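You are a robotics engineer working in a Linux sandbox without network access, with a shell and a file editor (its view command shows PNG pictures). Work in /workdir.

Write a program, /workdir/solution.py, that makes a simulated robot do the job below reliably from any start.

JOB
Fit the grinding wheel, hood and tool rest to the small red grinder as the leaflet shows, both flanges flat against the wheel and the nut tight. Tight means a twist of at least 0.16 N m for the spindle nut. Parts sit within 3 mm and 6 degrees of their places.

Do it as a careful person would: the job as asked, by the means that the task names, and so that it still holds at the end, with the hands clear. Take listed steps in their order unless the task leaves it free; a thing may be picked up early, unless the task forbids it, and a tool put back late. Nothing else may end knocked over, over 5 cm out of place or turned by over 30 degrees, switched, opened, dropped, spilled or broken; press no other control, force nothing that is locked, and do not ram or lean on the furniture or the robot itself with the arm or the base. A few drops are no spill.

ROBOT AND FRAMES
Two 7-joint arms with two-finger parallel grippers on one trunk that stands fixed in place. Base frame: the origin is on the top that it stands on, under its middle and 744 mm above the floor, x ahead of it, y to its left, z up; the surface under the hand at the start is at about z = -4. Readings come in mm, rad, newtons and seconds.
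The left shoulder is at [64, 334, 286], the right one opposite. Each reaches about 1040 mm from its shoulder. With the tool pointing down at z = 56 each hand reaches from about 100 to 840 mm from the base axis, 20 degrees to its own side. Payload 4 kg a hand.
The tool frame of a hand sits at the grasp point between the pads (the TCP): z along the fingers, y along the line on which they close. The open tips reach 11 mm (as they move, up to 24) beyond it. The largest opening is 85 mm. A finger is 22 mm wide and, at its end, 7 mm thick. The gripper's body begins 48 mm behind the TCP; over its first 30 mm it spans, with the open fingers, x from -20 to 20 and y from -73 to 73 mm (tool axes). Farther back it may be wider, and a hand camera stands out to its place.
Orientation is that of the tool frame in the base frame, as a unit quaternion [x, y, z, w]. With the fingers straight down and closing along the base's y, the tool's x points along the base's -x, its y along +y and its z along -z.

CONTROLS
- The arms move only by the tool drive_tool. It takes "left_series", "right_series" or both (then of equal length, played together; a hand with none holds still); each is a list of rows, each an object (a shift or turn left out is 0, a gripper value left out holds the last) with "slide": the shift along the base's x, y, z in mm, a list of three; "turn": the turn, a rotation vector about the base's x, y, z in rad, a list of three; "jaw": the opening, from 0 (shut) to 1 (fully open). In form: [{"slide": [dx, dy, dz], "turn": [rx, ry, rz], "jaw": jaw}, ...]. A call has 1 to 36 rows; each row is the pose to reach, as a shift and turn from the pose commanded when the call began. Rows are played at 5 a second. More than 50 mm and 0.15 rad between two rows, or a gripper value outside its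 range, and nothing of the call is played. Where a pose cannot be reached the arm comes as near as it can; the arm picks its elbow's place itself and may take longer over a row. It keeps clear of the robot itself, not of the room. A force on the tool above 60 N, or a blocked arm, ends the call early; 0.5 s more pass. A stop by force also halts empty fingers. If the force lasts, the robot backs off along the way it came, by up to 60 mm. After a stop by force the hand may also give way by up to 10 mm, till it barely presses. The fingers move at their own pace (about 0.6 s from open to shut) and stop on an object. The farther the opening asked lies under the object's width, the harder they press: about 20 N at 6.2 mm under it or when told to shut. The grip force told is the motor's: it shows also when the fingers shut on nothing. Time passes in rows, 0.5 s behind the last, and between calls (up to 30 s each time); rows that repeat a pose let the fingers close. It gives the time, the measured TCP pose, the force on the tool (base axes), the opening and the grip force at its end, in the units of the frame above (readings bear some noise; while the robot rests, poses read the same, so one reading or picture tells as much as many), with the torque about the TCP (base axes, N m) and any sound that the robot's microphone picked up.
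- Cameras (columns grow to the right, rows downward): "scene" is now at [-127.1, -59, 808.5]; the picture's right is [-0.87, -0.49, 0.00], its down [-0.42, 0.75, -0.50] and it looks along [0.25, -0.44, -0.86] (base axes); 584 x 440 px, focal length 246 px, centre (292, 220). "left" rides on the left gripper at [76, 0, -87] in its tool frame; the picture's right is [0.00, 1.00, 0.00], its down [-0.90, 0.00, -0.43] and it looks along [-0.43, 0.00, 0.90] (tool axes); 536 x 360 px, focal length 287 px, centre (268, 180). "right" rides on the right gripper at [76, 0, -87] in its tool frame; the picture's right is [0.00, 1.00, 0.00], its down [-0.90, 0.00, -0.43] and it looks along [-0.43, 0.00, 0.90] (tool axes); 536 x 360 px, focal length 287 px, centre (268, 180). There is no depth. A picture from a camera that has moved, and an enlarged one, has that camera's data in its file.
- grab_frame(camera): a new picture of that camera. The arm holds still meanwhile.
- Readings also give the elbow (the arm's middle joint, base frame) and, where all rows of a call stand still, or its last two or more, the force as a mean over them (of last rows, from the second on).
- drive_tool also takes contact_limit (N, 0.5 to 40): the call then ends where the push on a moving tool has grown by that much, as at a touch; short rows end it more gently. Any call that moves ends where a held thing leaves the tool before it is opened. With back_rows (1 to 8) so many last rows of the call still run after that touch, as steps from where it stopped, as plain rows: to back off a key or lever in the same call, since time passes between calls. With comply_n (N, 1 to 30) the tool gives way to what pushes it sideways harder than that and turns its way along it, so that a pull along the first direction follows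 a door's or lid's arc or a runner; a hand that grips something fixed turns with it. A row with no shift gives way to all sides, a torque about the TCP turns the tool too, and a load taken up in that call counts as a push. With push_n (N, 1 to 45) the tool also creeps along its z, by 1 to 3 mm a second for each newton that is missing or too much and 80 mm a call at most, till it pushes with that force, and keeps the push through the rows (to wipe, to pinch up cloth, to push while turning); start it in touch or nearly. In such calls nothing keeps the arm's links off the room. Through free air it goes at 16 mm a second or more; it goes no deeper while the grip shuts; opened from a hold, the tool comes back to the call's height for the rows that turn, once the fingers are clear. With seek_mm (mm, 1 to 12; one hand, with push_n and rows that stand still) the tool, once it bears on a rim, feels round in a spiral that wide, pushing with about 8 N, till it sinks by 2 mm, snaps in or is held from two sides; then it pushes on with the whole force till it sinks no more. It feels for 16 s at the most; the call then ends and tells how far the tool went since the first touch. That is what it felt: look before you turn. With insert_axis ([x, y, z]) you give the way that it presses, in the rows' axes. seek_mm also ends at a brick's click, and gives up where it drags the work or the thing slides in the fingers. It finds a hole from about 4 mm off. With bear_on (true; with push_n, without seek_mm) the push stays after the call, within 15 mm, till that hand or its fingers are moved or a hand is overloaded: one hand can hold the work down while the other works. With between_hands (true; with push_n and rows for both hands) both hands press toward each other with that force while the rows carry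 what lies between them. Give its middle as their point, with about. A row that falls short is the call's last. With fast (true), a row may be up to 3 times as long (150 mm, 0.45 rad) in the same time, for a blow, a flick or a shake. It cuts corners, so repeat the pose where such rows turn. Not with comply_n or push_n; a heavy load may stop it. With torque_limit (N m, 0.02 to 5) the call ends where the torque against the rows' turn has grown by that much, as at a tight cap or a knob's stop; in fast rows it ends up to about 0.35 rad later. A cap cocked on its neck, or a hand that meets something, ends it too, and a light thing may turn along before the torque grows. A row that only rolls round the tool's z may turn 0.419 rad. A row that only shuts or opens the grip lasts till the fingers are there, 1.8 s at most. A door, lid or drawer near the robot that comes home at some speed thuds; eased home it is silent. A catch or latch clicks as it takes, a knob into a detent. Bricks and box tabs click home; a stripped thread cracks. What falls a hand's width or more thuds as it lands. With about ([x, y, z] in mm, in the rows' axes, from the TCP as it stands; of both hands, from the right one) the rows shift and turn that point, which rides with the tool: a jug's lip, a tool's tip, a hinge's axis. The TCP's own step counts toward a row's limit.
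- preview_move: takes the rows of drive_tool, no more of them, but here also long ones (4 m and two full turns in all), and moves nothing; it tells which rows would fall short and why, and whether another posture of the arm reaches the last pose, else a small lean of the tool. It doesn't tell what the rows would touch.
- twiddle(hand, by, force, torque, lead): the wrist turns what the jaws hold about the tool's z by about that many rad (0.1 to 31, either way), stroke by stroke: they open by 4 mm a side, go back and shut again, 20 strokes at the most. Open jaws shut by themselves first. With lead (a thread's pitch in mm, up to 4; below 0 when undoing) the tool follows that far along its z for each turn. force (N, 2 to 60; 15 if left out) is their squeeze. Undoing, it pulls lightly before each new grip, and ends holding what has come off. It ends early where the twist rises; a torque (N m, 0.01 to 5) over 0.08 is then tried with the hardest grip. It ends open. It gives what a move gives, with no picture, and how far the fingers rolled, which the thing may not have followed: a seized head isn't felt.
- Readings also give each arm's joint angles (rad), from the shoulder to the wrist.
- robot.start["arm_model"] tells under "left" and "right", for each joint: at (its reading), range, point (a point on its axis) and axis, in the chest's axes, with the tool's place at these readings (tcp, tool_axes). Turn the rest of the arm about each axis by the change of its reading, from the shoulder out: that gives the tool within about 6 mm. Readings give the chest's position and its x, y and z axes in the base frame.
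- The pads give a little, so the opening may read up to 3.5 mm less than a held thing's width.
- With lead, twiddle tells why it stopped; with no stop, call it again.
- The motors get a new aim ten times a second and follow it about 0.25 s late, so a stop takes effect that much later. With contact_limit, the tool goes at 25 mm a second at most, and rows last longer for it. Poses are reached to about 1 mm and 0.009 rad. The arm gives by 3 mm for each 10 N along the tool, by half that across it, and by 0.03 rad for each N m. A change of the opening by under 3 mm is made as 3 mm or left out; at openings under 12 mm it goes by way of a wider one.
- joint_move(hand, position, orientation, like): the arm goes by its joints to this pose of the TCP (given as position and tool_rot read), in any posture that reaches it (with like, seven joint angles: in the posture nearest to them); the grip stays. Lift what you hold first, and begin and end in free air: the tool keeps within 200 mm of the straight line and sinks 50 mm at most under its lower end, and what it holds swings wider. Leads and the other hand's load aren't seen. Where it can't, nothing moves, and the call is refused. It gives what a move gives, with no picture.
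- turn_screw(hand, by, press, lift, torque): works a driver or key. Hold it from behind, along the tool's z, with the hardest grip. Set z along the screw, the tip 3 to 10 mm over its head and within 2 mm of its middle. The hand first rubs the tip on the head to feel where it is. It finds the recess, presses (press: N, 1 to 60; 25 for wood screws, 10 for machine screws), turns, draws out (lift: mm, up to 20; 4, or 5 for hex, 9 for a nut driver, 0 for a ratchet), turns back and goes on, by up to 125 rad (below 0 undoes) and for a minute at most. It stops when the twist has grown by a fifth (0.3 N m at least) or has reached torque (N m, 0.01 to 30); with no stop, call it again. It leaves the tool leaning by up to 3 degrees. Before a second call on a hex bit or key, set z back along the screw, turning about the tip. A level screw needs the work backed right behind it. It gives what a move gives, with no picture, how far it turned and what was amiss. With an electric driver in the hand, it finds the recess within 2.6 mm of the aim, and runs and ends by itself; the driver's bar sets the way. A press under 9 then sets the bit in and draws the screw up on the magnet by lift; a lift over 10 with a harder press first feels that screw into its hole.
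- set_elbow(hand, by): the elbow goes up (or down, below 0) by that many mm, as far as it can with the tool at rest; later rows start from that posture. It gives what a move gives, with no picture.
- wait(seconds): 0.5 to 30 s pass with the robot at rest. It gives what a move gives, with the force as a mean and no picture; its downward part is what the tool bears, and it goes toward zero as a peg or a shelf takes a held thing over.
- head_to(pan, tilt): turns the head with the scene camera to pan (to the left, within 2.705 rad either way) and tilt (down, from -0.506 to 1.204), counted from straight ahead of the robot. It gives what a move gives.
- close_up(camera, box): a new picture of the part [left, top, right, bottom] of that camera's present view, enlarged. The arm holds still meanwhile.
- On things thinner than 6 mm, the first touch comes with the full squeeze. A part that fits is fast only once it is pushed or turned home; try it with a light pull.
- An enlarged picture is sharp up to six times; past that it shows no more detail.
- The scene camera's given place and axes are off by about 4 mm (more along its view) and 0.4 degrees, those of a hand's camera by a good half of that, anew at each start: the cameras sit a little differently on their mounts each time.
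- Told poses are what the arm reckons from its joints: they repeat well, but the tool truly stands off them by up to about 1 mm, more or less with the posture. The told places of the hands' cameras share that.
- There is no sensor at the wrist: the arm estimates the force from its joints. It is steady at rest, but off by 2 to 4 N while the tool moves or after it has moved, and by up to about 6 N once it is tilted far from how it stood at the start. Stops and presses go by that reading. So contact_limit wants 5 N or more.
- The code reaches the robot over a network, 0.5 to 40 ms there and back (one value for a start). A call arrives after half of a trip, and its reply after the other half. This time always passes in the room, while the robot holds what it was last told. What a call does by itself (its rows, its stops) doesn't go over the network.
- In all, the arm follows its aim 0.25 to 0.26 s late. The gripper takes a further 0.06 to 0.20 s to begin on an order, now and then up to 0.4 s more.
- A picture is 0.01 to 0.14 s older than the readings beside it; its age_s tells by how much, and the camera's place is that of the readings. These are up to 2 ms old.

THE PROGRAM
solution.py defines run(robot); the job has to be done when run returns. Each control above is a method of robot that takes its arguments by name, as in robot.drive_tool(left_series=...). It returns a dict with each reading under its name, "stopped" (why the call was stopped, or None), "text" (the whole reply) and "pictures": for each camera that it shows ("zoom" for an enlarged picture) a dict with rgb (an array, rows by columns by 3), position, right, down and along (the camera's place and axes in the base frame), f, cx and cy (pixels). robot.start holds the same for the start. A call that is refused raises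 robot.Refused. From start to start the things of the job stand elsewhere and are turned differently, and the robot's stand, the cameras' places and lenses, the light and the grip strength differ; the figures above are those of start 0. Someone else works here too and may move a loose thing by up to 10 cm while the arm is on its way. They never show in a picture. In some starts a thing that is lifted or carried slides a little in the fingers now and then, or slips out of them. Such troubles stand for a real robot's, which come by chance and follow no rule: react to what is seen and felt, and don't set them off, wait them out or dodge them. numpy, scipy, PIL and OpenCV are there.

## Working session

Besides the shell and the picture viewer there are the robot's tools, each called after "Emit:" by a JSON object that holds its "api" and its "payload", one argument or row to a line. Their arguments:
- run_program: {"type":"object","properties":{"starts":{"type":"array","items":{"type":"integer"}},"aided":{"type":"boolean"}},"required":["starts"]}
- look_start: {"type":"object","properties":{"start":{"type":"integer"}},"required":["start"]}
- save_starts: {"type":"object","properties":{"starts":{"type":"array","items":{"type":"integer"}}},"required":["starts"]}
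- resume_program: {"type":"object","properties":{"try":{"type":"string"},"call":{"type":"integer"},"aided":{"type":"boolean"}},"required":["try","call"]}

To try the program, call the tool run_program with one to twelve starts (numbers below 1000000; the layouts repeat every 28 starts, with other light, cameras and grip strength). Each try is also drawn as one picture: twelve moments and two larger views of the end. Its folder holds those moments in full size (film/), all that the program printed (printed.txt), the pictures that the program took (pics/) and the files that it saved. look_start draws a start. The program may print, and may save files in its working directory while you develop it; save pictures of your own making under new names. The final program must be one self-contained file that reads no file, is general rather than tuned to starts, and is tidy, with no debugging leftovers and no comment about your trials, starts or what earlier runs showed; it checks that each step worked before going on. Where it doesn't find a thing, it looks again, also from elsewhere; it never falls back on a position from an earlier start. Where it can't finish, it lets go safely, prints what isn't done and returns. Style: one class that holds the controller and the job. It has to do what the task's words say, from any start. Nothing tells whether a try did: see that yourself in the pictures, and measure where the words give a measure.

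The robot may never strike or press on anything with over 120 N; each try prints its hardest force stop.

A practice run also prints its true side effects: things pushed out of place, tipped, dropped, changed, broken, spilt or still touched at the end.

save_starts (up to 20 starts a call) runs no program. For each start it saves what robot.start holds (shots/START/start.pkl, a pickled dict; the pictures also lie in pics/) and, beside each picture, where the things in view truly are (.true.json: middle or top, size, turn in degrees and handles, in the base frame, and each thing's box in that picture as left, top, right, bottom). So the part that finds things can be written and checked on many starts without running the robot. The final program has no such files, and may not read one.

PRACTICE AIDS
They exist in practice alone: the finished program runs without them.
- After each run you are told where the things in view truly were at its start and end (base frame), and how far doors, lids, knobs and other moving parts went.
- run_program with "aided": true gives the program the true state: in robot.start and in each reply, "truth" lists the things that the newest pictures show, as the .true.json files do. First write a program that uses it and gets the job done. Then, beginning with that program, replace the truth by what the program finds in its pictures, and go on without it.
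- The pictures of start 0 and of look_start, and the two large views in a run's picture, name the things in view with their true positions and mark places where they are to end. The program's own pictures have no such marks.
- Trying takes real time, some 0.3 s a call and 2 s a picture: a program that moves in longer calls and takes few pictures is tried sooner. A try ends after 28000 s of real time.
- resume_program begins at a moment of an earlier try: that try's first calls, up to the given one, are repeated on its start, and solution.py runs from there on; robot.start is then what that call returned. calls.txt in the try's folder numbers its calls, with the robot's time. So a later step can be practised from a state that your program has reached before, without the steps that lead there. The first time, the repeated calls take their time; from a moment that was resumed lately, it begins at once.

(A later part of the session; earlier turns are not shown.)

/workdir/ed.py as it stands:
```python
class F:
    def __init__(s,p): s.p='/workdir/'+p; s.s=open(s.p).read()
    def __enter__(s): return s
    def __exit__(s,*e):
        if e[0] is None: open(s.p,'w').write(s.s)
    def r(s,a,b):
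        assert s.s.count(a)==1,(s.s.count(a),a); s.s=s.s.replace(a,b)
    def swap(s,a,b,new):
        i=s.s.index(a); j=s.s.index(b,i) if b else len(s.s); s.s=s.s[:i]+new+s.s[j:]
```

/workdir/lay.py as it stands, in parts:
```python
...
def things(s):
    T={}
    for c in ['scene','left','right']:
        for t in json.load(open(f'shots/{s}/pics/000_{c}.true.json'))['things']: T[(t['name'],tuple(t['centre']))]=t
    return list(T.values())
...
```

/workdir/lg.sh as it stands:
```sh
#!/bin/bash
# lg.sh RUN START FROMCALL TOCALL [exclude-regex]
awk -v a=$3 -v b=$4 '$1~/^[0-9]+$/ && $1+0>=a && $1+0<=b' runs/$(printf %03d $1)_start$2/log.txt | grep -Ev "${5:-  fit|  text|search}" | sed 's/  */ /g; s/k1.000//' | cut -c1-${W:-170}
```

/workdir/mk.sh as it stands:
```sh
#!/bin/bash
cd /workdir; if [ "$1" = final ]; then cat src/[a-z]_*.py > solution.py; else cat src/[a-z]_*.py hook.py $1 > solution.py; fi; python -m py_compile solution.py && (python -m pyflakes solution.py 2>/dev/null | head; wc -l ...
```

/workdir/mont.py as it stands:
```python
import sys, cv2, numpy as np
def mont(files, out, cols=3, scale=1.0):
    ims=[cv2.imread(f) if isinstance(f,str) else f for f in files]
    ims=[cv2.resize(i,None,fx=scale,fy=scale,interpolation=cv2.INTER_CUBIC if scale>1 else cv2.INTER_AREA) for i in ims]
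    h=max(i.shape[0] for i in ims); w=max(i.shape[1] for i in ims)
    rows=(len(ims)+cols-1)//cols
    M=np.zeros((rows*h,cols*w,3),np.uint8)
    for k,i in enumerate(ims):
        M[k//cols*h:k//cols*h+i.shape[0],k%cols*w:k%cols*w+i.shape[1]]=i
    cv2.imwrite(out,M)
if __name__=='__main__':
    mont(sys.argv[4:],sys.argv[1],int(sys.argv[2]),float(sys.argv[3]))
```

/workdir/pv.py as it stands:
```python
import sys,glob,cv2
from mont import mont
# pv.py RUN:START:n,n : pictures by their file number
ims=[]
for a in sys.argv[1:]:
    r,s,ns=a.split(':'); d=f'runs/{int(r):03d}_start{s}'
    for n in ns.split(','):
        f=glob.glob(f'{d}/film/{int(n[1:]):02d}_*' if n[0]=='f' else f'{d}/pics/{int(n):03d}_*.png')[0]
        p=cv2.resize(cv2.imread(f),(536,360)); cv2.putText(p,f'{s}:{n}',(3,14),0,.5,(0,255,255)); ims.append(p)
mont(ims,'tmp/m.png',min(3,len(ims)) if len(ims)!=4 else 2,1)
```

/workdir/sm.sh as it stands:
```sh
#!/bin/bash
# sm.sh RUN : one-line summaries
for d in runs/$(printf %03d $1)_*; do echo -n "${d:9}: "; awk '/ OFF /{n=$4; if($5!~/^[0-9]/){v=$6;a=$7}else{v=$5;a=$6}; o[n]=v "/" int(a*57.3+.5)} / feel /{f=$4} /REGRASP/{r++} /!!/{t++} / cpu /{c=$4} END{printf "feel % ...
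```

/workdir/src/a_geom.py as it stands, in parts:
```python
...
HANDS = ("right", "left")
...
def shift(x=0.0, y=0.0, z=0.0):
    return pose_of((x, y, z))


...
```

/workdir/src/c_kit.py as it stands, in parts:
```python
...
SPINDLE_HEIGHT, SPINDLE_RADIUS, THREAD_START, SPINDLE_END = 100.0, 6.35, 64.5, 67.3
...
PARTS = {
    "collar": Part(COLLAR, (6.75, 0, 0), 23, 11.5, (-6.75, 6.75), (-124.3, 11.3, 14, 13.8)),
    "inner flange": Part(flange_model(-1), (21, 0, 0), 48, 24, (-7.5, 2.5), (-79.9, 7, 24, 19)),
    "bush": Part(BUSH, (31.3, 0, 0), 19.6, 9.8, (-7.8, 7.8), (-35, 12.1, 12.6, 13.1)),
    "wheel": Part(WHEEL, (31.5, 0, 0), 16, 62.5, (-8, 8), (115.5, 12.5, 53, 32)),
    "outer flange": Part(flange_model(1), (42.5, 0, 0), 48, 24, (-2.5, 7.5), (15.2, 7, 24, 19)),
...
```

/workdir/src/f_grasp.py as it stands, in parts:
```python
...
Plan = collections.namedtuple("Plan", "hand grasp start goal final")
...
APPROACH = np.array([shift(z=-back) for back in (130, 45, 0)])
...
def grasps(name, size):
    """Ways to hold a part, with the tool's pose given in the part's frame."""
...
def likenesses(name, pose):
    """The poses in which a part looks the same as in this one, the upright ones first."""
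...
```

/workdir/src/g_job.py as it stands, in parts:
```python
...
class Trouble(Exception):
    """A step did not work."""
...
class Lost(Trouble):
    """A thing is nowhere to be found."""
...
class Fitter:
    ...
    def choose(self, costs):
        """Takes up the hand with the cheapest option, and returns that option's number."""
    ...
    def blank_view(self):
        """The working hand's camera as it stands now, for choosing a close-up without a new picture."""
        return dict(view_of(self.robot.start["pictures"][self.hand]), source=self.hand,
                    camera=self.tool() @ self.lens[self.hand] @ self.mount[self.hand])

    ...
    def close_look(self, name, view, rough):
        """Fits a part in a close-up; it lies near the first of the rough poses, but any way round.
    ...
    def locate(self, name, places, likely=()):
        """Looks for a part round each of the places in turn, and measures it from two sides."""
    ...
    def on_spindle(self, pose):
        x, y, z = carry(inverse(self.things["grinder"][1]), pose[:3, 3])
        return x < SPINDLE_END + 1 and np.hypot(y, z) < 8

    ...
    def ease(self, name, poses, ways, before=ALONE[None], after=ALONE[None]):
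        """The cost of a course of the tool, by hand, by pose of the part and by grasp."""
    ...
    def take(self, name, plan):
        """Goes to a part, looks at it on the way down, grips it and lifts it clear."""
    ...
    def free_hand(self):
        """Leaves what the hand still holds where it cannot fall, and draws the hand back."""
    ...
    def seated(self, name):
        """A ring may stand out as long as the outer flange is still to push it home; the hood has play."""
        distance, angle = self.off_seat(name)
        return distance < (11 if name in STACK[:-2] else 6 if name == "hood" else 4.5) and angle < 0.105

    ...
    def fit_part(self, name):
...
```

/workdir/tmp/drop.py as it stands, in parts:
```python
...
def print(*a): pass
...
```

```bash
cd /workdir && cat src/d_vision.py
```

```text
# ---------------------------------------------------------------- pictures

def view_of(picture, mount=np.eye(4), screens=()):
    """A picture with its camera's pose. Screens are (model, pose) pairs that hide things in it."""
    axes = np.column_stack([picture["right"], picture["down"], picture["along"]])
    camera = pose_of(picture["position"], Rotation.from_matrix(axes).as_matrix())
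    rgb = np.asarray(picture["rgb"], np.float32)
    return {"camera": camera @ mount, "f": picture["f"], "centre": np.array([picture["cx"], picture["cy"]]),
            "rgb": rgb, "tone": np.log(cv2.GaussianBlur(rgb, (0, 0), 0.6) + 0.5 * rgb.mean() + 1),
            "screens": list(screens)}


def to_pixels(view, local):
    return view["centre"] + view["f"] * local[..., :2] / np.maximum(local[..., 2:], 1.0)


def project(view, points):
    return to_pixels(view, carry(inverse(view["camera"]), points))


def on_level(view, pixels, z):
    """Where the rays through pixels meet the level plane at z."""
    flat = (np.asarray(pixels, float) - view["centre"]) / view["f"]
    rays = np.concatenate([flat, np.ones_like(flat[..., :1])], -1) @ view["camera"][:3, :3].T
    eye = view["camera"][:3, 3]
    return eye + rays * (z - eye[2]) / np.minimum(rays[..., 2:], -1e-3)


def in_sight(view, points, skip=None):
    pixels = project(view, points)
    seen = ((pixels > 2) & (pixels < np.array(view["rgb"].shape[1::-1]) - 2)).all(-1)
    for model, pose in view["screens"]:
        if model is not skip:
            back = inverse(pose)
            seen[seen] = ~hidden(model, carry(back, points[seen]), carry(back, view["camera"][:3, 3]))
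    return seen


def seen_edges(view, model, pose):
    points, tangents = outline(model, carry(inverse(pose), view["camera"][:3, 3]))
    seen = in_sight(view, carry(pose, points), skip=model)
    return points[seen], tangents[seen]


def sample(image, pixels):
    """Bilinear samples at a two-dimensional array of pixel places."""
    grid = np.asarray(pixels, np.float32) - 0.5
    return cv2.remap(image, grid[..., 0], grid[..., 1], cv2.INTER_LINEAR, borderMode=cv2.BORDER_REPLICATE)


def probe(view, model, pose, reach):
    """The picture's edges that lie within reach of each seen edge point, across it."""
    points, tangents = seen_edges(view, model, pose)
    if len(points) < 3:
        return None
    local = inverse(view["camera"]) @ pose
    pixels = to_pixels(view, carry(local, points))
    along = unit(to_pixels(view, carry(local, points + 0.1 * tangents)) - pixels)
    normals = np.stack([-along[:, 1], along[:, 0]], 1)
    zoom = view["f"] / np.median(carry(local, points)[:, 2])
    half = int(np.clip(reach * zoom, 2, 60)) + 3
    steps = np.arange(-half, half + 1.0)
    across = pixels[:, None] + steps[:, None] * normals[:, None]
    strips = [np.mean([sample(view["tone"], across + (k + j) * along[:, None]) for j in (-0.5, 0.5)], 0)
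              for k in (-2, 0, 2)]
    slopes = np.array([strip[:, 2:] - strip[:, :-2] for strip in strips])
    mean = slopes.mean(0)
    strength = np.sqrt(np.maximum((mean ** 2).sum(-1) - 1.5 * slopes.var(0).sum(-1), 0))
    before, middle, after = strength[:, :-2], strength[:, 1:-1], strength[:, 2:]
    peak = (middle > before) & (middle >= after)
    offsets = steps[2:-2] + peak * 0.5 * (before - after) / np.minimum(before - 2 * middle + after, -1e-9)
    halo = cv2.dilate(middle.astype(np.float32), np.ones((1, 7), np.uint8))
    weights = peak * middle ** 2 / (middle ** 2 + 0.07 ** 2) * (middle > 0.3 * halo)
    return {"points": points, "pixels": pixels, "normals": normals,
            "offsets": offsets, "weights": weights, "zoom": zoom}


def fit(scene, spread, blurs):
    """Adjusts parameters till the edges of scene(parameters), a list of (view, model, pose), lie on
    the pictures' edges. The parameters start at 0 and are expected within about their spread; blurs
    are the distances over which edges attract, stage by stage. Returns the parameters and, for each
    entry of the scene, the numbers of edge points that are confirmed and that are in sight."""
    spread = np.asarray(spread, float)
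    values = np.zeros(len(spread))

    def misses(trial):
        return [((project(view, carry(pose, found["points"])) - found["pixels"]) * found["normals"]).sum(1)
                for (view, _, pose), found in zip(scene(trial), probes) if found]

    for blur in blurs:
        probes = [probe(view, model, pose, 3 * blur) for view, model, pose in scene(values)]
        live = [found for found in probes if found]
        if not live:
            break
        rates = [np.stack(columns, 1) / 1e-3
                 for columns in zip(*(misses(values + 1e-3 * step) for step in np.diag(spread)))]
        change = np.zeros(len(spread))
        for _ in range(8):
            matrix, pull = np.eye(len(spread)), -values / spread
            for found, rate in zip(live, rates):
                sigma = max(0.7, blur * found["zoom"])
                odds = found["weights"] * np.exp(-0.5 * ((found["offsets"] - (rate @ change)[:, None]) / sigma) ** 2)
                total = odds.sum(1) + 1e-9
                weight = total / (total + 0.15) / sigma ** 2
                matrix += rate.T @ (rate * weight[:, None])
                pull += rate.T @ (weight * (odds * found["offsets"]).sum(1) / total)
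            change = np.linalg.solve(matrix, pull)
        values = values + change * spread
    return values, np.array([support(*entry) for entry in scene(values)])


def support(view, model, pose):
    """The numbers of edge points that the picture confirms, and that are in sight."""
    found = probe(view, model, pose, 0.5)
    if not found:
        return 0.0, 0
    near = np.abs(found["offsets"]) < max(1.0, 0.25 * found["zoom"])
    return (found["weights"] * near).max(1).sum(), len(near)


def share(counts):
    confirmed, in_view = np.reshape(counts, (-1, 2)).sum(0)
    return confirmed / (in_view + 5)


def evidence(counts):
    """How much speaks for a pose: the more edges are in sight and confirmed, the more."""
    return np.sum(np.dot(counts, (1, -0.4)))


def resemblance(view, model, pose):
    """How well, from 0 to 1, a picture shows a part's contour all round, with its colour inside."""
    found = probe(view, model, pose, 1.5)
    if not found:
        return 0
    camera = inverse(pose) @ view["camera"]
    eye, aside = camera[:3, 3], found["normals"] @ camera[:3, :2].T
    inward = sum(side * hidden(model, 2 * (found["points"] + 0.8 * side * aside) - eye, eye) for side in (-1, 1))
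    tones = sample(view["tone"], project(view, carry(pose, [found["points"] + 1.5 * inward[:, None] * aside])))[0]
    hues, own = tones @ [(1, -1), (0, 2), (-1, -1)], np.array(HUES[COATS[int(model["paint"][0, 3])]])
    expected = np.outer((hues @ own / (own @ own)).clip(1, 2.2), own)
    discolour = np.linalg.norm(hues - expected, axis=1) / (0.5 + 0.3 * np.linalg.norm(own))
    edged = (found["weights"] * (np.abs(found["offsets"]) < max(1.5, 0.8 * found["zoom"]))).max(1) > 0.3
    shown = (edged * np.exp(-discolour ** 4))[inward != 0]
    spots = np.linalg.svd(found["pixels"] - found["pixels"].mean(0), full_matrices=False)[0]
    sectors = np.floor(np.arctan2(*((spots - spots.min(0)) / np.ptp(spots, axis=0) - 0.5)[inward != 0].T) * 8 / np.pi)
    return sum(shown[sectors == sector].mean() for sector in set(sectors)) / max(len(set(sectors)), 13)


def ranked(results):
    """Results that begin with their score, the best first."""
    return sorted(results, key=lambda result: -result[0])


def best_of(results):
    return ranked(results)[0]


def distinct(results, keep, apart=np.inf, unlike=0.6):
    """The best of some (score, pose) pairs, without those that lie near a better one and are turned like it."""
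    best = []
    for score, pose in ranked(results):
        if len(best) < keep and all(np.linalg.norm(pose[:3, 3] - other[:3, 3]) > apart
                                    or np.linalg.norm(pose[:3, :3] - other[:3, :3]) > unlike for _, other in best):
            best.append((score, pose))
    return best


def refine(views, members, pose, spread, blurs, axes=np.eye(3)):
    """Fits the pose of a thing whose members are (model, pose) pairs. The spread is that of its shift and
    its turn along the axes, and of its size. Returns the share of its edges that is confirmed, and the pose."""
    def placed(values):
        return nudged(pose, axes @ values[:3], axes @ values[3:6]) @ sized(1 + values[6])

    values, counts = fit(lambda trial: [(view, model, placed(trial) @ local)
                                        for view in views for model, local in members],
                         np.maximum(spread, 1e-7), blurs)
    return share(counts), placed(values)


def triangulate(views, model, pose, lean=0.1):
    """Fits a pose in two views whose rays may miss each other a little.
    Returns a score for it, the lesser resemblance, and the pose."""
    skew = unit(np.cross(*(pose[:3, 3] - view["camera"][:3, 3] for view in views)))

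    def scene(trial):
        return [(view, model, nudged(pose, trial[:3] + miss * trial[6] * skew, trial[3:6]))
                for view, miss in zip(views, (1, 0))]

    values, counts = fit(scene, (5, 5, 10, lean, lean, 0.1, 1), np.geomspace(3, 0.25, 6))
    likeness = min(resemblance(*entry) for entry in scene(values))
    return evidence(counts) + 120 * likeness, likeness, scene(values)[1][2]


def cue_maps(view, slack, bench):
    """Maps of where edges of eight directions lie within slack pixels, followed by one for each tint."""
    tone = view["tone"]
    across, down = cv2.Sobel(tone, -1, 1, 0) / 4, cv2.Sobel(tone, -1, 0, 1) / 4
    spot = cv2.getStructuringElement(cv2.MORPH_ELLIPSE, (2 * int(slack) + 1,) * 2)
    maps = []
    for cos, sin in ((np.cos(angle), np.sin(angle)) for angle in np.arange(8) * np.pi / 8):
        slope = (np.linalg.norm(across * cos + down * sin, axis=2)
                 - 1.5 * np.linalg.norm(down * cos - across * sin, axis=2)).clip(0)
        near = cv2.GaussianBlur(cv2.dilate(slope ** 2 / (slope ** 2 + 0.08 ** 2), spot), (0, 0), slack / 2)
        maps.append(near - 0.8 * cv2.blur(near, (int(12 * slack),) * 2))
    grid = np.stack(np.meshgrid(np.arange(4, tone.shape[1], 8), np.arange(4, tone.shape[0], 8)), -1)
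    ground = on_level(view, grid, bench + 36)
    clear = in_sight(view, ground)
    close = clear & (np.linalg.norm((ground - view["camera"][:3, 3])[..., :2], axis=-1) < 600)
    ground_tone = np.median(tone[4::8, 4::8][close | ~close.any()], 0)
    maps += [cv2.GaussianBlur(((tone - ground_tone) @ tint).clip(0, 1), (0, 0), slack / 2) - 0.3
             for tint in TINTS.values()]
    corners = cv2.cornerMinEigenVal(tone.mean(2), int(5 * slack))
    maps.append((corners / 0.002).clip(0, 1) - 0.3)
    maps = np.array(maps, np.float32) * cv2.resize(clear.astype(np.float32), tone.shape[1::-1])
    maps[:, [0, -1]] = 0
    return maps


def cues(view, members, pose, count=70):
    """Points of a thing in the base frame, each with the number of the map that should show it."""
    edges, paints = [], []
    for model, local in members:
        placed = pose @ local
        points, tangents = outline(model, carry(inverse(placed), view["camera"][:3, 3]))
        along = project(view, carry(placed, points + 0.1 * tangents)) - project(view, carry(placed, points))
        direction = np.round(np.arctan2(along[:, 0], -along[:, 1]) * 8 / np.pi) % 8
        edges.append(np.column_stack([carry(placed, points), direction]))
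        paints.append(np.column_stack([carry(placed, model["paint"][:, :3]), model["paint"][:, 3] + 8]))
    edges = np.vstack(edges)
    return edges[np.linspace(0, len(edges) - 1, count).astype(int)], np.vstack(paints)


def search(view, members, stances, bench, slack, centre, radius, keep=5):
    """The likeliest poses of a thing that stands within radius of centre in one of the stances, which
    are its poses at x = y = 0. Slack is the search's grain in mm."""
    eye, height = view["camera"][:3, 3], view["rgb"].shape[0]
    zoom = view["f"] / np.linalg.norm(eye - (*centre[:2], bench))
    slack = max(slack, 1.5 / zoom)
    maps = cue_maps(view, slack * zoom, bench)
    maps = maps.reshape(-1, maps.shape[2])
    back = inverse(view["camera"])
    tiles = int(np.ceil(4 * radius / (eye[2] - bench)))
    strips = np.array_split(np.arange(-radius, radius + 1, 1.2 * slack), tiles)
    found = []
    for xs, ys in itertools.product(strips, repeat=2):
        places = np.stack(np.meshgrid(xs + centre[0], ys + centre[1], [0.0]), -1).reshape(-1, 3)
        places = places[np.linalg.norm(places[:, :2] - centre[:2], axis=1) <= radius]
        places = places[in_sight(dict(view, screens=()), places + bench * Z)][:32000]
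        if not len(places):
            continue
        middle = places.mean(0)
        offsets = ((places - middle) @ back[:3, :3].T).astype(np.float32)
        for stance in stances:
            edges, paints = cues(view, members, shift(*middle) @ stance)
            rows = np.vstack([edges, paints])
            weights = np.r_[np.full(len(edges), 1 / len(edges)), np.full(len(paints), 0.5 / len(paints))]
            x, y, z = offsets.T[:, :, None] + carry(back, rows[:, :3]).T[:, None].astype(np.float32)
            scale = np.float32(view["f"]) / np.maximum(z, 1)
            across = x * scale + np.float32(view["centre"][0] - 0.5)
            down = (y * scale + np.float32(view["centre"][1] - 0.5)).clip(0, height - 1)
            scores = cv2.remap(maps, across, down + (height * rows[:, 3]).astype(np.float32),
                               cv2.INTER_NEAREST) @ weights.astype(np.float32)
            found.append((scores.max(), shift(*places[scores.argmax()]) @ stance))
    return distinct(found, keep, 4 * slack)


def bare_places(view, bench):
    """Places round which the view shows nothing but the bench, each with the radius that is free."""
    span = np.arange(-300, 301, 5)
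    grid = np.stack(np.meshgrid(span, span, [0]), -1)[:, :, 0] + on_level(view, view["centre"], bench)
    seen, tone = in_sight(dict(view, screens=()), grid), sample(view["tone"], project(view, grid))
    light = tone.mean(-1)
    hue = tone - light[..., None]
    plain = (seen & (np.linalg.norm(hue - np.median(hue[seen], 0), axis=-1) < 0.09)
             & (np.abs(light - cv2.blur(light, (5, 5))) < 0.1) & (np.abs(light - np.median(light[seen])) < 0.4))
    free = 5 * cv2.distanceTransform(np.pad(plain, 1).astype(np.uint8), cv2.DIST_L2, 3)[1:-1:6, 1:-1:6]
    return np.column_stack([grid[::6, ::6][free > 45], free[free > 45]])
```

View /workdir/tmp/m.png

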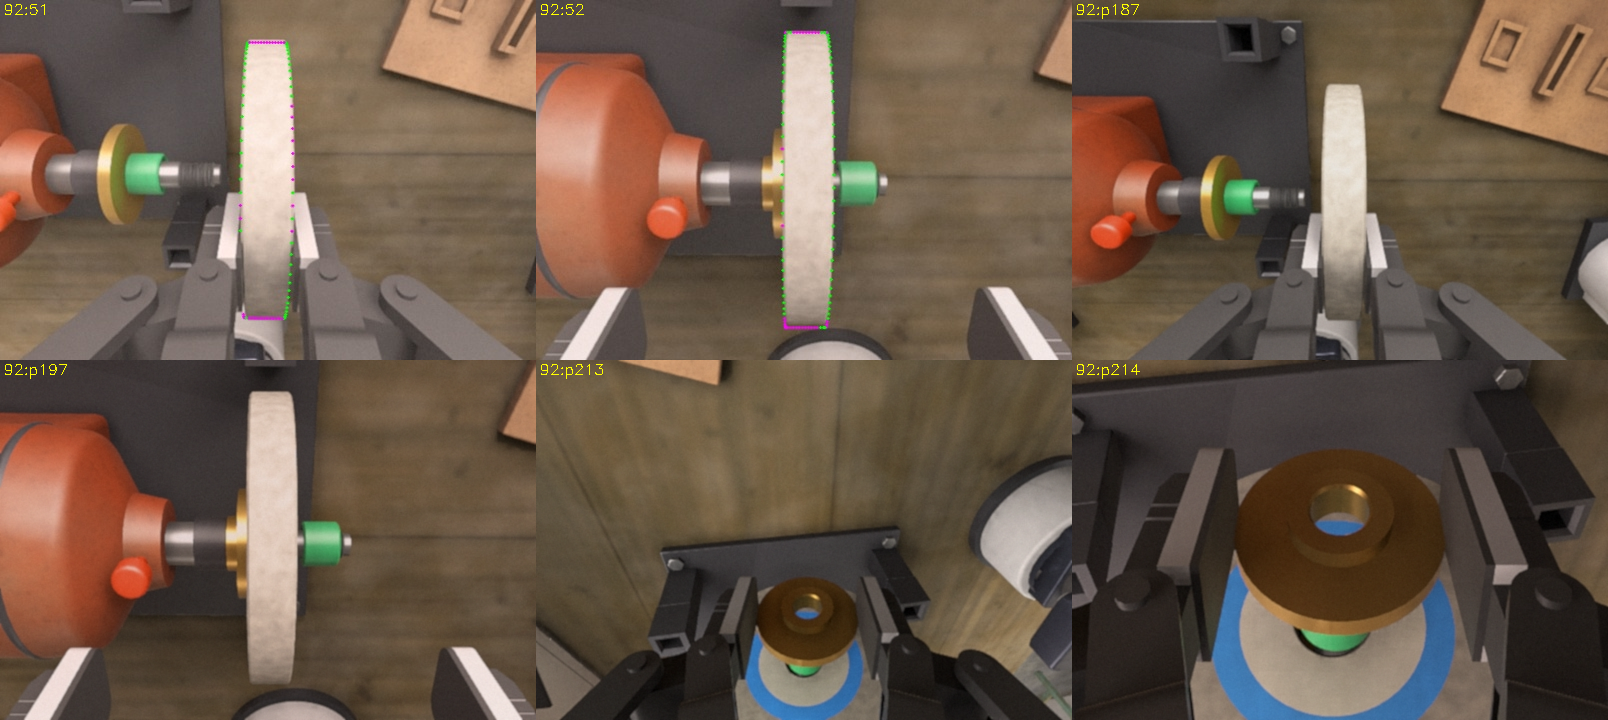

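```bash
cd /workdir && cp -r src old/src_ctx9b && python - <<'EOF'
from ed import F
with F('src/g_job.py') as f:
    f.r('''class Lost(Trouble):
    """A thing is nowhere to be found."""''', '''class Hopeless(Trouble):
    """No further try would help."""''')
    f.r('''raise Trouble(f"the {name} cannot be fitted")''', '''raise Hopeless(f"the {name} cannot be fitted")''')
    f.r('''    # ------------------------------------------------------------ fitting a part
''', '''    def clear_away(self, name):
        """Takes a part off the spindle again, and leaves it on the bench."""
        ways, starts = grasps(name, self.size), likenesses(name, self.things[name][1])
        costs = self.ease(name, starts, ways, after=APPROACH) + [way.cost for way in ways]
        start, way = divmod(self.choose(costs.reshape(len(HANDS), -1)), len(ways))
        self.take(name, Plan(self.hand, ways[way], starts[start], None, False))
        self.free_hand()

    # ------------------------------------------------------------ fitting a part
''')
    f.r('''    # ------------------------------------------------------------ tightening the nut
''', '''    def bush_outside(self):
        """The wheel can squeeze the bush out through its bore. Tells whether it shows in front of the wheel."""
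        outside = self.things["grinder"][1] @ shift(x=SPINDLE_END - 12)
        if self.close_look("bush", self.blank_view(), [outside])[0] > 0.55:
            with contextlib.suppress(Hopeless):
                self.locate("bush", [outside[:3, 3]] * 2, [outside])
        return not self.seated("bush")

    # ------------------------------------------------------------ tightening the nut
''')
    f.r('''        """Takes a part one step toward its seat. Tells whether it is fitted then."""
''', '''        """Takes a part one step toward its seat. Tells whether it is fitted then."""
        if name == "bush" and self.on_spindle(self.things["wheel"][1]):
            self.clear_away(name if self.on_spindle(self.things[name][1]) else "wheel")
            return False
''')
    f.r('''            raise Trouble(f"the {name} is off its seat")
''', '''            raise Trouble(f"the {name} is off its seat")
        if name == "wheel" and self.bush_outside():
            print("the bush has come out of the wheel")
            self.fit_part("bush")
            return False
''')
EOF
sed -i 's/\bLost\b/Hopeless/g' src/g_job.py; grep -n "Hopeless" src/g_job.py; grep -l "_load" tmp/*.py *.py | head; 
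```

```text
17:class Hopeless(Trouble):
361:        raise Hopeless(f"the {name} is not to be found")
424:        raise Hopeless(f"the {name} is not to be found")
793:            with contextlib.suppress(Hopeless):
873:            with contextlib.suppress(Hopeless):
918:            except Hopeless:
923:        raise Hopeless(f"the {name} cannot be fitted")
tmp/res.py
hook.py
rs.py
rv.py
solution.py
```

```bash
cd /workdir && cat rs.py; echo ----; cut -c1-200 tmp/res.py | head -30; echo ---; cat tmp/stop.py; ls runs/052_start92/*.pkl
```

```text
# rs.py RUN START PART EXP.py : solution.py that resumes with the saved state and runs experiment(self)
import sys,base64,pickle,subprocess,io
r,s,part,exp=sys.argv[1:5]; b=open(f'runs/{int(r):03d}_start{s}/state_{part}.pkl','rb').read()
u=pickle.Unpickler(io.BytesIO(b)); u.persistent_load=lambda x:x; n=u.load()[0]
open('tmp/res.py','w').write(open(exp).read()+f'''
import base64, io
def _run(robot):
    self = Fitter.__new__(Fitter); vars(self).update(_load(io.BytesIO(base64.b64decode({base64.b64encode(b)!r})))[1]); self.robot, self.state = robot, robot.start; self.held = self.held and Held(*self.held)
    robot.start.setdefault('pictures', {{}})
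    for h in HANDS: robot.start['pictures'][h] = self.call('grab_frame', camera=h)['pictures'][h]
    experiment(self)
''')
subprocess.run(['./mk.sh','tmp/res.py']); print(f'{int(r):03d}_start{s} call',n)
----
def experiment(self):
    def insert(name, roll, off):
        self.travel(self.course_in(name, inverse(rigid(self.held[1])), roll)); self.measure_held()
        seat, way, gates = self.way_in(name); R = seat[:3, :3]
        st = lambda out, o=off: seat @ shift(*(o[0] * Y + o[1] * np.cross(way, Y)) + out * way) @ turn(roll * X) @ inverse(rigid(self.held[1]))
        self.move(st(gates[0] + 3))
        for k in range(3):
            t = self.state['time_s']
            r = self.call('drive_tool', **{self.hand + '_series': [{}] * 5}, push_n=12, seek_mm=5, insert_axis=(-R @ way).tolist())
            d = (self.tool()[:3, 3] - st(0, (0, 0))[:3, 3]) @ R
            print(name, 'dt %.1f' % (r['time_s'] - t), d, 'F', self.reading('contact_force') @ R, r['stopped'], [l for l in r['text'].split('\n') if not l.startswith(('left', 'right', 'chest', 'head',
            self.aim[self.hand] = self.tool()
            if d @ way < (3 if name != 'nut' else 12): break
        if name == 'nut': self.move(st(6, (0, 0)) ); self.move(seat @ turn(-.6 * X) @ inverse(seat) @ st(6, (0, 0)))
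        self.let_go(); print('   lag', self.lag()[0] @ R, self.lag()[1] * 1000); self.jaw(85); print('   off', self.off_seat(name))
    for name, off in (('collar', (3, 0)), ('inner flange', (0, 3)), ('bush', (-2, -2)), ('wheel', (0, -3.5)), ('outer flange', (0, 0)), ('nut', (2, 1)), ('hood', (2.5, 0)), ('tool rest', (2, 2.5))):
        insert(name, self.take(name).roll, off)

import base64, io
def _run(robot):
    self = Fitter.__new__(Fitter); vars(self).update(_load(io.BytesIO(base64.b64decode(b'gASVAS8AAAAAAABLQX2UKIwEaGFuZJSMBGxlZnSUjAZwYXJrZWSUj5QojAVyaWdodJSQjARoZWxklE6MA2FpbZR9lChoBYwWbnVtcHkuX2NvcmU
    robot.start.setdefault('pictures', {})
    for h in HANDS: robot.start['pictures'][h] = self.call('grab_frame', camera=h)['pictures'][h]
    experiment(self)
---

def _stop(self): raise KeyboardInterrupt
class _Stop(Exception): pass
def _stop(self): raise _Stop
Fitter.measure_grinder = _stop
_w = Fitter.work
def _w2(self):
    try: _w(self)
    except _Stop: pass
    self.robot.head_to(pan=2.6, tilt=-0.4); self.robot.grab_frame(camera='scene')
Fitter.work = _w2
runs/052_start92/cases.pkl
runs/052_start92/rec.pkl
runs/052_start92/state_bush.pkl
runs/052_start92/state_collar.pkl
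runs/052_start92/state_innerflange.pkl
runs/052_start92/state_outerflange.pkl
runs/052_start92/state_wheel.pkl
```

```bash
cd /workdir && cat > tmp/exp.py <<'EOF'

def experiment(self):
    for name in list(PARTS)[3:]:
        self.fit_part(name)
EOF
python rs.py 052 92 outerflange tmp/exp.py
```

```text
1908 solution.py
052_start92 call 197
```

Emit:
{"api": "resume_program", "payload": {
  "try": "052_start92",
  "call": 197,
  "aided": true
}}

```text
start 92: the program ran to its end; ended at 724 s after 296 calls; force stops 0; side effects: none; picture: runs/053_start92/film.png
truly, at the start (base frame, mm): spacer collar middle [278.0, -172.0, 12.0], turned -20.0 degrees; wheel flange middle [264.0, -210.0, 24.0], turned 160.0 degrees; reducing bush middle [248.0, -253.0, 10.0], turned -20.0 degrees; grinding wheel middle [199.0, -390.0, 61.0], turned -20.0 degrees; wheel flange middle [231.0, -301.0, 24.0], turned -20.0 degrees; tool rest middle [282.0, 304.0, 30.0], turned 147.0 degrees; wheel hood middle [256.0, 396.0, 61.0], turned -131.0 degrees; spindle nut middle [217.0, -340.0, 17.0], turned -20.0 degrees; leaflet middle [520.0, 21.0, 121.0], turned -87.0 degrees; peg holder middle [267.0, 317.0, 8.0], turned -131.0 degrees; wheel rack middle [237.0, -285.0, 7.0], turned -110.0 degrees
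truly, at the end (base frame, mm): spacer collar middle [219.0, 28.0, 88.0], turned -5.0 degrees; wheel flange middle [218.0, 17.0, 88.0], turned 175.0 degrees; grinding wheel middle [217.0, 4.0, 87.0], turned -5.0 degrees; wheel flange middle [215.0, -8.0, 88.0], turned -5.0 degrees; tool rest middle [138.0, 11.0, 64.0], turned -95.0 degrees; wheel hood middle [236.0, 3.0, 95.0], turned -95.0 degrees; spindle nut middle [214.0, -20.0, 88.0], turned 175.0 degrees; wheel rack middle [236.0, -283.0, 7.0], turned -110.0 degrees; peg holder middle [267.0, 317.0, 8.0], turned -131.0 degrees; leaflet middle [520.0, 21.0, 121.0], turned -87.0 degrees
```

```bash
cd /workdir && cat runs/053_start92/printed.txt; W=190 ./lg.sh 053 92 0 150 "  text|search|travel|jm"; grep THUMB runs/053*/log.txt; python pv.py 053:92:f1,f2,f3,f4,f5,f6
```

```text
 12 22 fit 1 spot_leaflet share 0.75 235 [513.2 21.7 -5.3] y-87.3 t0.0 k0.971 f218 
 13 22 fit 2 spot_leaflet share 0.76 235 [513.4 21.8 -5.3] y-87.3 t0.0 k0.970 f713 
 13 22 fit 3 spot_leaflet share 0.30 235 [643.6 790.3 -5. ] y-118.9 t0.0 k0.838 f218 
 14 22 fit 4 spot_leaflet share 0.17 235 [643.4 788.5 -5.7] y-120.2 t0.0 k0.838 f1092 
 14 22 fit 5 spot_leaflet share 0.52 166 [597.9 812.9 -5.1] y-95.5 t0.0 k0.944 f218 
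 15 22 fit 6 spot_leaflet share 0.54 160 [595. 819.4 -3.6] y-95.6 t0.0 k0.958 f1092 
 15 22 fit 7 spot_leaflet share 0.22 227 [635.4 753.7 -3.4] y-152.1 t0.0 k0.885 f218 
 16 22 fit 8 spot_leaflet share 0.14 229 [640.4 752.4 -2.4] y-153.3 t0.0 k0.872 f1092 
 16 22 fit 9 spot_leaflet share 0.32 207 [721.6 951.7 -4.9] y-136.2 t0.0 k0.871 f218 
 17 22 fit 10 spot_leaflet share 0.32 200 [721.8 952.4 -3.6] y-134.7 t0.0 k0.933 f1092 
 19 26 fit 11 spot_leaflet share 0.76 235 [516.2 22.5 -4.6] y-87.9 t0.0 k0.975 f218 
 20 26 fit 12 spot_leaflet share 0.76 235 [516. 22.3 -4.7] y-87.3 t0.0 k0.971 f1092 
 20 26 fit 13 spot_leaflet share 0.41 235 [623.9 26.3 -0.7] y-87.9 t0.0 k1.070 f218 
 21 26 fit 14 spot_leaflet share 0.32 235 [624. 26.8 -0.7] y-87.4 t0.0 k1.067 f1092 
 21 26 note leaflet 0 [516. 22.3 -4.7] y-87.3 t0.0 k0.971 ERR [-4. 1.3 2.9] true [520.0, 21.0, 121.0] yaw -87.0 tilt 0
 26 35 fit 15 spot_grinder share 0.59 591 [220.4 36.1 96. ] y-95.0 t0.0 k0.943 f286 
 27 35 fit 16 spot_grinder share 0.67 591 [220.2 36.3 96. ] y-95.1 t0.0 k0.944 f543 
 27 35 note grinder [220.2 36.3 96. ] y-95.1 t0.0 k0.944 
 32 42 fit 17 measure_grinder_ share 0.69 1050 [219.2 35. 95.5] y-95.1 t0.0 k0.935 f629 
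 32 42 note grinder [219.2 35. 95.5] y-95.1 t0.0 k0.935 
 37 46 fit 18 measure_grinder_ share 0.72 2253 [219.4 35.9 88.9] y-95.1 t0.0 k0.963 f679 
 37 46 note grinder [219.4 35.9 88.9] y-95.1 t0.0 k0.963 
 42 52 fit 19 measure_grinder_ share 0.69 2988 [219.3 35.7 88.9] y-95.2 t0.0 k0.962 f759 
 42 52 note grinder [219.3 35.7 88.9] y-95.2 t0.0 k0.962 
 48 62 feel -0.6 [ 0.5 -1.9 -0.6] [-0.1 0.8 0.7]
 48 62 fit 20 measure_grinder_ share 0.67 2985 [219.4 36. 88.3] y-95.1 t0.0 k0.964 f759 
 48 62 note grinder [219.4 36. 88.3] y-95.1 t0.0 k0.964 
 53 66 fit 21 close_hood share 0.80 228 [240.1 412.4 51. ] y-130.8 t2.1 k0.964 f640 res 0.91 ERR [0.8 2. 0.1] true [256.0, 396.0, 61.0] yaw -131.0 tilt 3
 54 66 fit 22 close_hood share 0.82 228 [240.1 412.5 50.9] y-130.8 t2.1 k0.964 f742 res 0.92 ERR [0.8 2. 0.1] true [256.0, 396.0, 61.0] yaw -131.0 tilt 3
 60 92 fit 23 close_hood share 0.82 222 [240.2 411.2 51.9] y-130.8 t3.1 k0.964 f486 res 0.90 ERR [0.8 0.9 1.5] true [256.0, 396.0, 61.0] yaw -131.0 tilt 3
 60 92 fit 24 second_look_hood share 0.80 450 [239.9 411.5 51.6] y-130.8 t2.4 k0.964 f486 min 0.91 ERR [0.6 1. 0.9] true [256.0, 396.0, 61.0] yaw -131.0 tilt 3
 60 92 note hood [239.9 411.5 51.6] y-130.8 t2.4 k0.964 ERR [0.6 1. 0.9] true [256.0, 396.0, 61.0] yaw -131.0 tilt 3
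 65 100 fit 25 close_tool rest share 0.86 165 [281.3 304.1 47.6] y146.7 t1.6 k0.964 f1270 res 1.00 ERR [-1.4 0.1 -5.7] true [282.0, 304.0, 30.0] yaw 147.0 tilt 0
 66 100 fit 26 close_tool rest share 0.60 189 [256.2 270.9 21.3] y-130.5 t14.8 k0.964 f1290 res 0.70 ERR [-30.1 -37.2 -31.2] true [282.0, 304.0, 30.0] yaw 147.0 tilt 0
 67 100 fit 27 close_tool rest share 0.59 189 [256.6 271.3 23.4] y-130.3 t14.8 k0.964 f1340 res 0.70 ERR [-29.7 -36.8 -29.1] true [282.0, 304.0, 30.0] yaw 147.0 tilt 0
 68 100 fit 28 close_tool rest share 0.85 165 [280.2 304.2 39.6] y146.9 t1.6 k0.964 f1270 res 1.00 ERR [ -2.5 0.2 -13.7] true [282.0, 304.0, 30.0] yaw 147.0 tilt 0
 69 100 fit 29 close_tool rest share 0.55 191 [303.2 225.9 30.8] y174.9 t10.8 k0.964 f1302 res 0.54 ERR [ 20.9 -82.4 -22. ] true [282.0, 304.0, 30.0] yaw 147.0 tilt 0
 70 100 fit 30 close_tool rest share 0.41 219 [ 83.7 315.6 -40.5] y-27.7 t63.8 k0.964 f1414 res 0.42 ERR [-177.5 11.6 -80.7] true [282.0, 304.0, 30.0] yaw 147.0 tilt 0
 76 131 fit 31 close_tool rest share 0.71 232 [283.4 304.6 51.3] y146.7 t2.2 k0.964 f753 res 0.96 ERR [ 2.1 1.1 -1.9] true [282.0, 304.0, 30.0] yaw 147.0 tilt 0
 76 131 fit 32 second_look_tool rest share 0.56 399 [282.6 303.5 53. ] y146.8 t0.5 k0.964 f753 min 0.94 ERR [ 0.7 -0.3 -0.3] true [282.0, 304.0, 30.0] yaw 147.0 tilt 0
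 76 131 note tool rest [282.5 303.5 53.1] y146.8 t0.0 k0.964 ERR [ 0.5 -0.5 -0.1] true [282.0, 304.0, 30.0] yaw 147.0 tilt 0
 81 145 fit 33 spot_rack share 0.56 1345 [ 237.6 -284.4 -8.2] y-109.9 t0.0 k0.964 f286 
 82 145 fit 34 spot_rack share 0.61 1345 [ 237.6 -284.5 -8.2] y-110.0 t0.0 k0.964 f505 
 82 145 fit 35 spot_rack share 0.37 1351 [ 258.9 -225.5 -8.2] y70.3 t0.0 k0.964 f286 
 83 145 fit 36 spot_rack share 0.32 1346 [ 258.8 -225.9 -8.2] y70.2 t0.0 k0.964 f513 
 83 145 note rack [ 237.6 -284.5 -8.2] y-110.0 t0.0 k0.964 ERR [0.6 0.5 0.3] true [237.0, -285.0, 7.0] yaw -110.0 tilt 0
 83 145 PLAN collar left final w22 c0.7 tips [ 0. 0. -4.1] z [ 0. -0. -1.] x [1. 0. 0.] tilts 0 0
 87 153 fit 37 sight_collar share 0.80 129 [ 278.4 -170.7 11.6] y-109.8 t0.0 k0.966 f1433 score 0.80
 87 153 sight collar [ 278.4 -170.7 11.6] y-109.8 t0.0 k0.966 ERR [ 0.4 1.3 -0.4] true [278.0, -172.0, 12.0] yaw -20.0 tilt 90
 89 154 fit 38 sight_collar share 0.82 127 [ 278. -170.6 11.6] y-109.4 t0.0 k0.969 f1249 score 0.82
 89 154 sight collar [ 278. -170.6 11.6] y-109.4 t0.0 k0.969 ERR [ 0. 1.4 -0.4] true [278.0, -172.0, 12.0] yaw -20.0 tilt 90
 98 165 fit 39 measure_held_collar share 0.85 130 [212.2 -48.3 88.8] y-95.5 t0.2 k0.969 f742 score 1.85
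 98 165 held collar [ 1.1 -0.4 20.1] ERR [ 0.2 0.7 -0.2] true [212.0, -49.0, 89.0] yaw -5.0 tilt 90 G [219.3 35.5 88.3] y-95.1 t0.0 k0.964
 101 175 push True [-0.7 -0.2 -0.3] F [11.3 -2.7 -6.1] ERR [-0.4 1.6 -1. ] true [219.0, 28.0, 89.0] yaw -5.0 tilt 90
 106 180 fit 40 sight_collar share 0.85 126 [218.6 29.2 88.3] y-95.5 t1.0 k0.964 f1243 score 0.85
 106 180 sight collar [218.6 29.2 88.3] y-95.5 t1.0 k0.964 ERR [-0.4 1.2 0.3] true [219.0, 28.0, 88.0] yaw -5.0 tilt 90
 106 180 OFF collar 0.2 0.019 [-0.1 -0.1 0. ]
 106 180 note collar [218.7 29. 88.3] y-95.1 t0.0 k0.964 ERR [-0.3 1. 0.3] true [219.0, 28.0, 88.0] yaw -5.0 tilt 90
 106 180 PLAN inner flange left final w46 c0.0 tips [ 0. 0. -8.] z [ 0. -0. -1.] x [1. 0. 0.] tilts 0 0
 110 184 fit 41 sight_inner flange share 0.82 142 [ 263.4 -211.4 23.7] y-109.9 t0.0 k0.969 f1433 score 0.82
 110 184 sight inner flange [ 263.4 -211.4 23.7] y-109.9 t0.0 k0.969 ERR [ 0.2 0.8 -0.3] true [264.0, -210.0, 24.0] yaw 160.0 tilt 90
 112 186 fit 42 sight_inner flange share 0.85 129 [ 263.2 -211.2 23.7] y-109.9 t0.0 k0.971 f1122 score 0.85
 112 186 sight inner flange [ 263.2 -211.2 23.7] y-109.9 t0.0 k0.971 ERR [-0. 1.1 -0.3] true [264.0, -210.0, 24.0] yaw 160.0 tilt 90
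 121 197 fit 43 measure_held_inner flange share 0.89 147 [212.3 -49.5 89.2] y-95.4 t0.1 k0.971 f630 score 1.88
 121 197 held inner flange [ 1.1 -0.2 14. ] ERR [ 0.5 0.9 -0.8] true [212.0, -48.0, 90.0] yaw 175.0 tilt 90 G [219.2 35.6 88.3] y-95.1 t0.0 k0.964
 124 205 push True [-0.2 0. -0.1] F [11.7 -1.8 -5.2] ERR [-0.3 0.9 0.2] true [218.0, 17.0, 88.0] yaw 175.0 tilt 91
 129 210 fit 44 sight_inner flange share 0.90 133 [217.5 15. 88.3] y-95.3 t0.0 k0.964 f1134 score 0.90
 129 210 sight inner flange [217.5 15. 88.3] y-95.3 t0.0 k0.964 ERR [-0.3 0.4 0.3] true [218.0, 17.0, 88.0] yaw 175.0 tilt 90
 129 210 OFF inner flange 0.4 0.003 [0.4 0.1 0.1]
 129 210 note inner flange [217.4 15.4 88.3] y-95.1 t0.0 k0.964 ERR [-0.4 0.8 0.3] true [218.0, 17.0, 88.0] yaw 175.0 tilt 90
 129 210 PLAN bush left final w19 c1.1 tips [ 6. 0. -3.1] z [ 0. -0. -1.] x [1. 0. 0.] tilts 0 0
 133 215 fit 45 sight_bush share 0.83 167 [ 248.8 -252.4 10. ] y-109.9 t0.0 k0.969 f1433 score 0.83
 133 215 sight bush [ 248.8 -252.4 10. ] y-109.9 t0.0 k0.969 ERR [ 0.8 0.6 -0. ] true [248.0, -253.0, 10.0] yaw -20.0 tilt 90
 135 216 fit 46 sight_bush share 0.85 166 [ 248.5 -252.1 10. ] y-109.9 t0.0 k0.972 f1274 score 0.85
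 135 216 sight bush [ 248.5 -252.1 10. ] y-109.9 t0.0 k0.972 ERR [ 0.5 0.9 -0. ] true [248.0, -253.0, 10.0] yaw -20.0 tilt 90
 144 227 fit 47 measure_held_bush share 0.81 165 [212. -49.2 89.1] y-95.3 t0.1 k0.972 f776 score 1.75
 144 227 held bush [-5.1 -0.6 21.3] ERR [-0. 1.8 -0.9] true [212.0, -51.0, 90.0] yaw -5.0 tilt 90 G [219.3 35.8 88.3] y-95.1 t0.0 k0.964
 148 236 push True [ 0.1 -0.3 -0.7] F [ 2.5 -0.5 0.4] ERR [ 0.4 2.5 -0.2] true [216.0, 4.0, 88.0] yaw -5.0 tilt 91
 236   631 THUMB 0.23 press 27 [ 1 -1  0][ 0 -1  1][ 0 -6  1][  0 -10   2][  1 -14   2][  2 -17   3][  1 -21   3][  1 -25   4][  3 -29   4][ -4 -29 -12][-1  1  1][-2  0  1]
```

View /workdir/tmp/m.png

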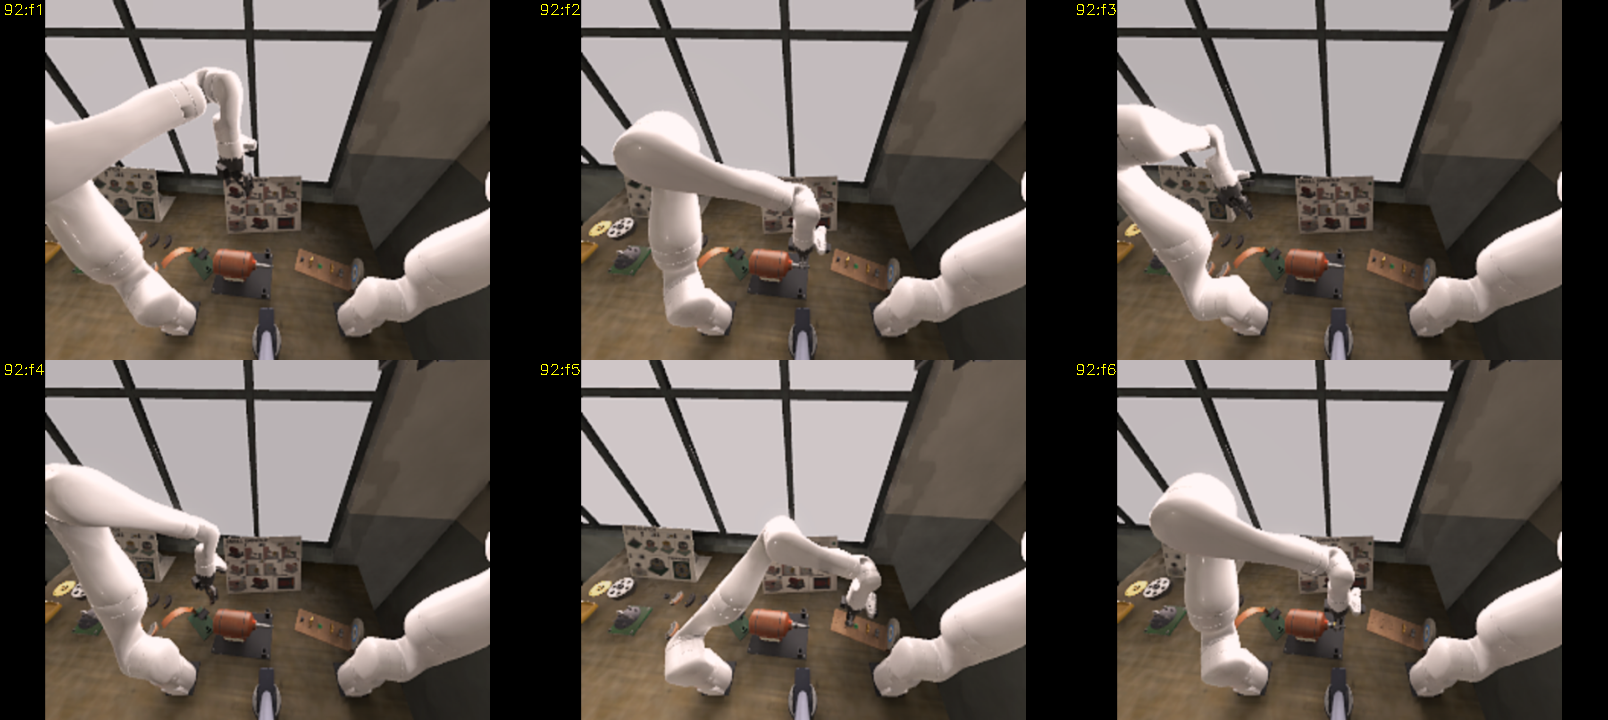

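```bash
cd /workdir && sed -i 's/printf %03d \$1/printf %03d $((10#$1))/' lg.sh sm.sh; cat runs/053_start92/printed.txt; W=170 ./lg.sh 53 92 0 70 "  text|search|travel|jm| sight " | head -30
```

```text
 4 283 fit 1 sight_wheel share 0.78 108 [217.6 4.8 88.3] y-95.0 t0.2 k0.964 f468 score 0.78
 4 283 OFF wheel 0.9 0.003 [0.6 0.6 0.2]
 5 283 fit 2 close_bush share 0.38 130 [211.8 -14.6 70.6] y-93.5 t5.2 k0.964 f1122 res 0.10 ERR [ -5.2 -18.6 -17.4] true [217.0, 4.0, 88.0] yaw -5.0 tilt 90
 5 283 note wheel [217. 5.4 88.1] y-95.1 t0.0 k0.964 ERR [0. 1.4 1.1] true [217.0, 4.0, 87.0] yaw -5.0 tilt 90
 5 283 PLAN outer flange right final w46 c1.4 tips [ 9.9 0. -5.5] z [-0.2 -0. -1. ] x [ 1. 0. -0.2] tilts 21 14
 10 290 fit 3 sight_outer flange share 0.74 214 [ 232.8 -298.5 23.5] y-110.0 t17.2 k0.968 f1433 score 0.74
 12 292 fit 4 sight_outer flange share 0.74 210 [ 232.8 -298.4 23.5] y-110.0 t17.2 k0.970 f991 score 0.74
 22 306 fit 5 measure_held_outer flange share 0.65 230 [212.6 -45.7 88.2] y-95.2 t8.8 k0.970 f593 score 1.64
 22 306 held outer flange [-10.7 -0.1 18.1] ERR [ 0.3 0.8 -0.8] true [212.0, -49.0, 89.0] yaw -5.0 tilt 90 G [220.1 35. 88.1] y-95.4 t0.0 k0.964
 25 312 push True [-1.8 0. -0.2] F [ 7.2 -2.2 1.3] ERR [ 1. 1.5 -0.2] true [215.0, -8.0, 88.0] yaw -5.0 tilt 90
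 30 317 fit 6 sight_outer flange share 0.71 204 [216.3 -5.4 88.2] y-95.1 t0.2 k0.964 f992 score 0.71
 30 317 OFF outer flange 0.4 0.006 [-0.4 0.1 0.1]
 30 317 note outer flange [216.2 -5.8 88.1] y-95.4 t0.0 k0.964 ERR [ 1. -0.2 0.1] true [215.0, -8.0, 88.0] yaw -5.0 tilt 90
 30 317 PLAN nut left final w33 c0.3 tips [ 4.4 0. -7.8] z [-0.2 -0. -1. ] x [ 1. 0. -0.2] tilts 11 14
 41 337 fit 7 sight_nut share 0.75 144 [ 215.8 -339.9 16.7] y70.0 t0.0 k0.977 f1433 score 0.75
 43 339 fit 8 sight_nut share 0.76 136 [ 216.1 -340.3 16.7] y70.2 t0.0 k0.978 f1075 score 0.76
 54 361 fit 9 measure_held_nut share 0.86 147 [212.6 -49.8 88.4] y-95.7 t8.7 k0.978 f657 score 1.68
 54 361 held nut [-6.3 -0.3 16.4] ERR [0.6 1.2 0.4] true [212.0, -51.0, 88.0] yaw 175.0 tilt 92 G [219.6 35.7 88.1] y-95.2 t0.0 k0.964
 57 365 push True [ 7.6 -0. 0.1] F [ 8.5 2.7 -2.3] ERR [-0.2 1.2 0. ] true [214.0, -28.0, 88.0] yaw 175.0 tilt 90
 60 369 thread True -4.8
 70 380 fit 10 sight_nut share 0.74 146 [213.8 -27. 88.5] y-95.7 t0.6 k0.964 f759 score 0.74
 70 380 OFF nut 8.3 0.014 [8.3 0.3 0.5]
```

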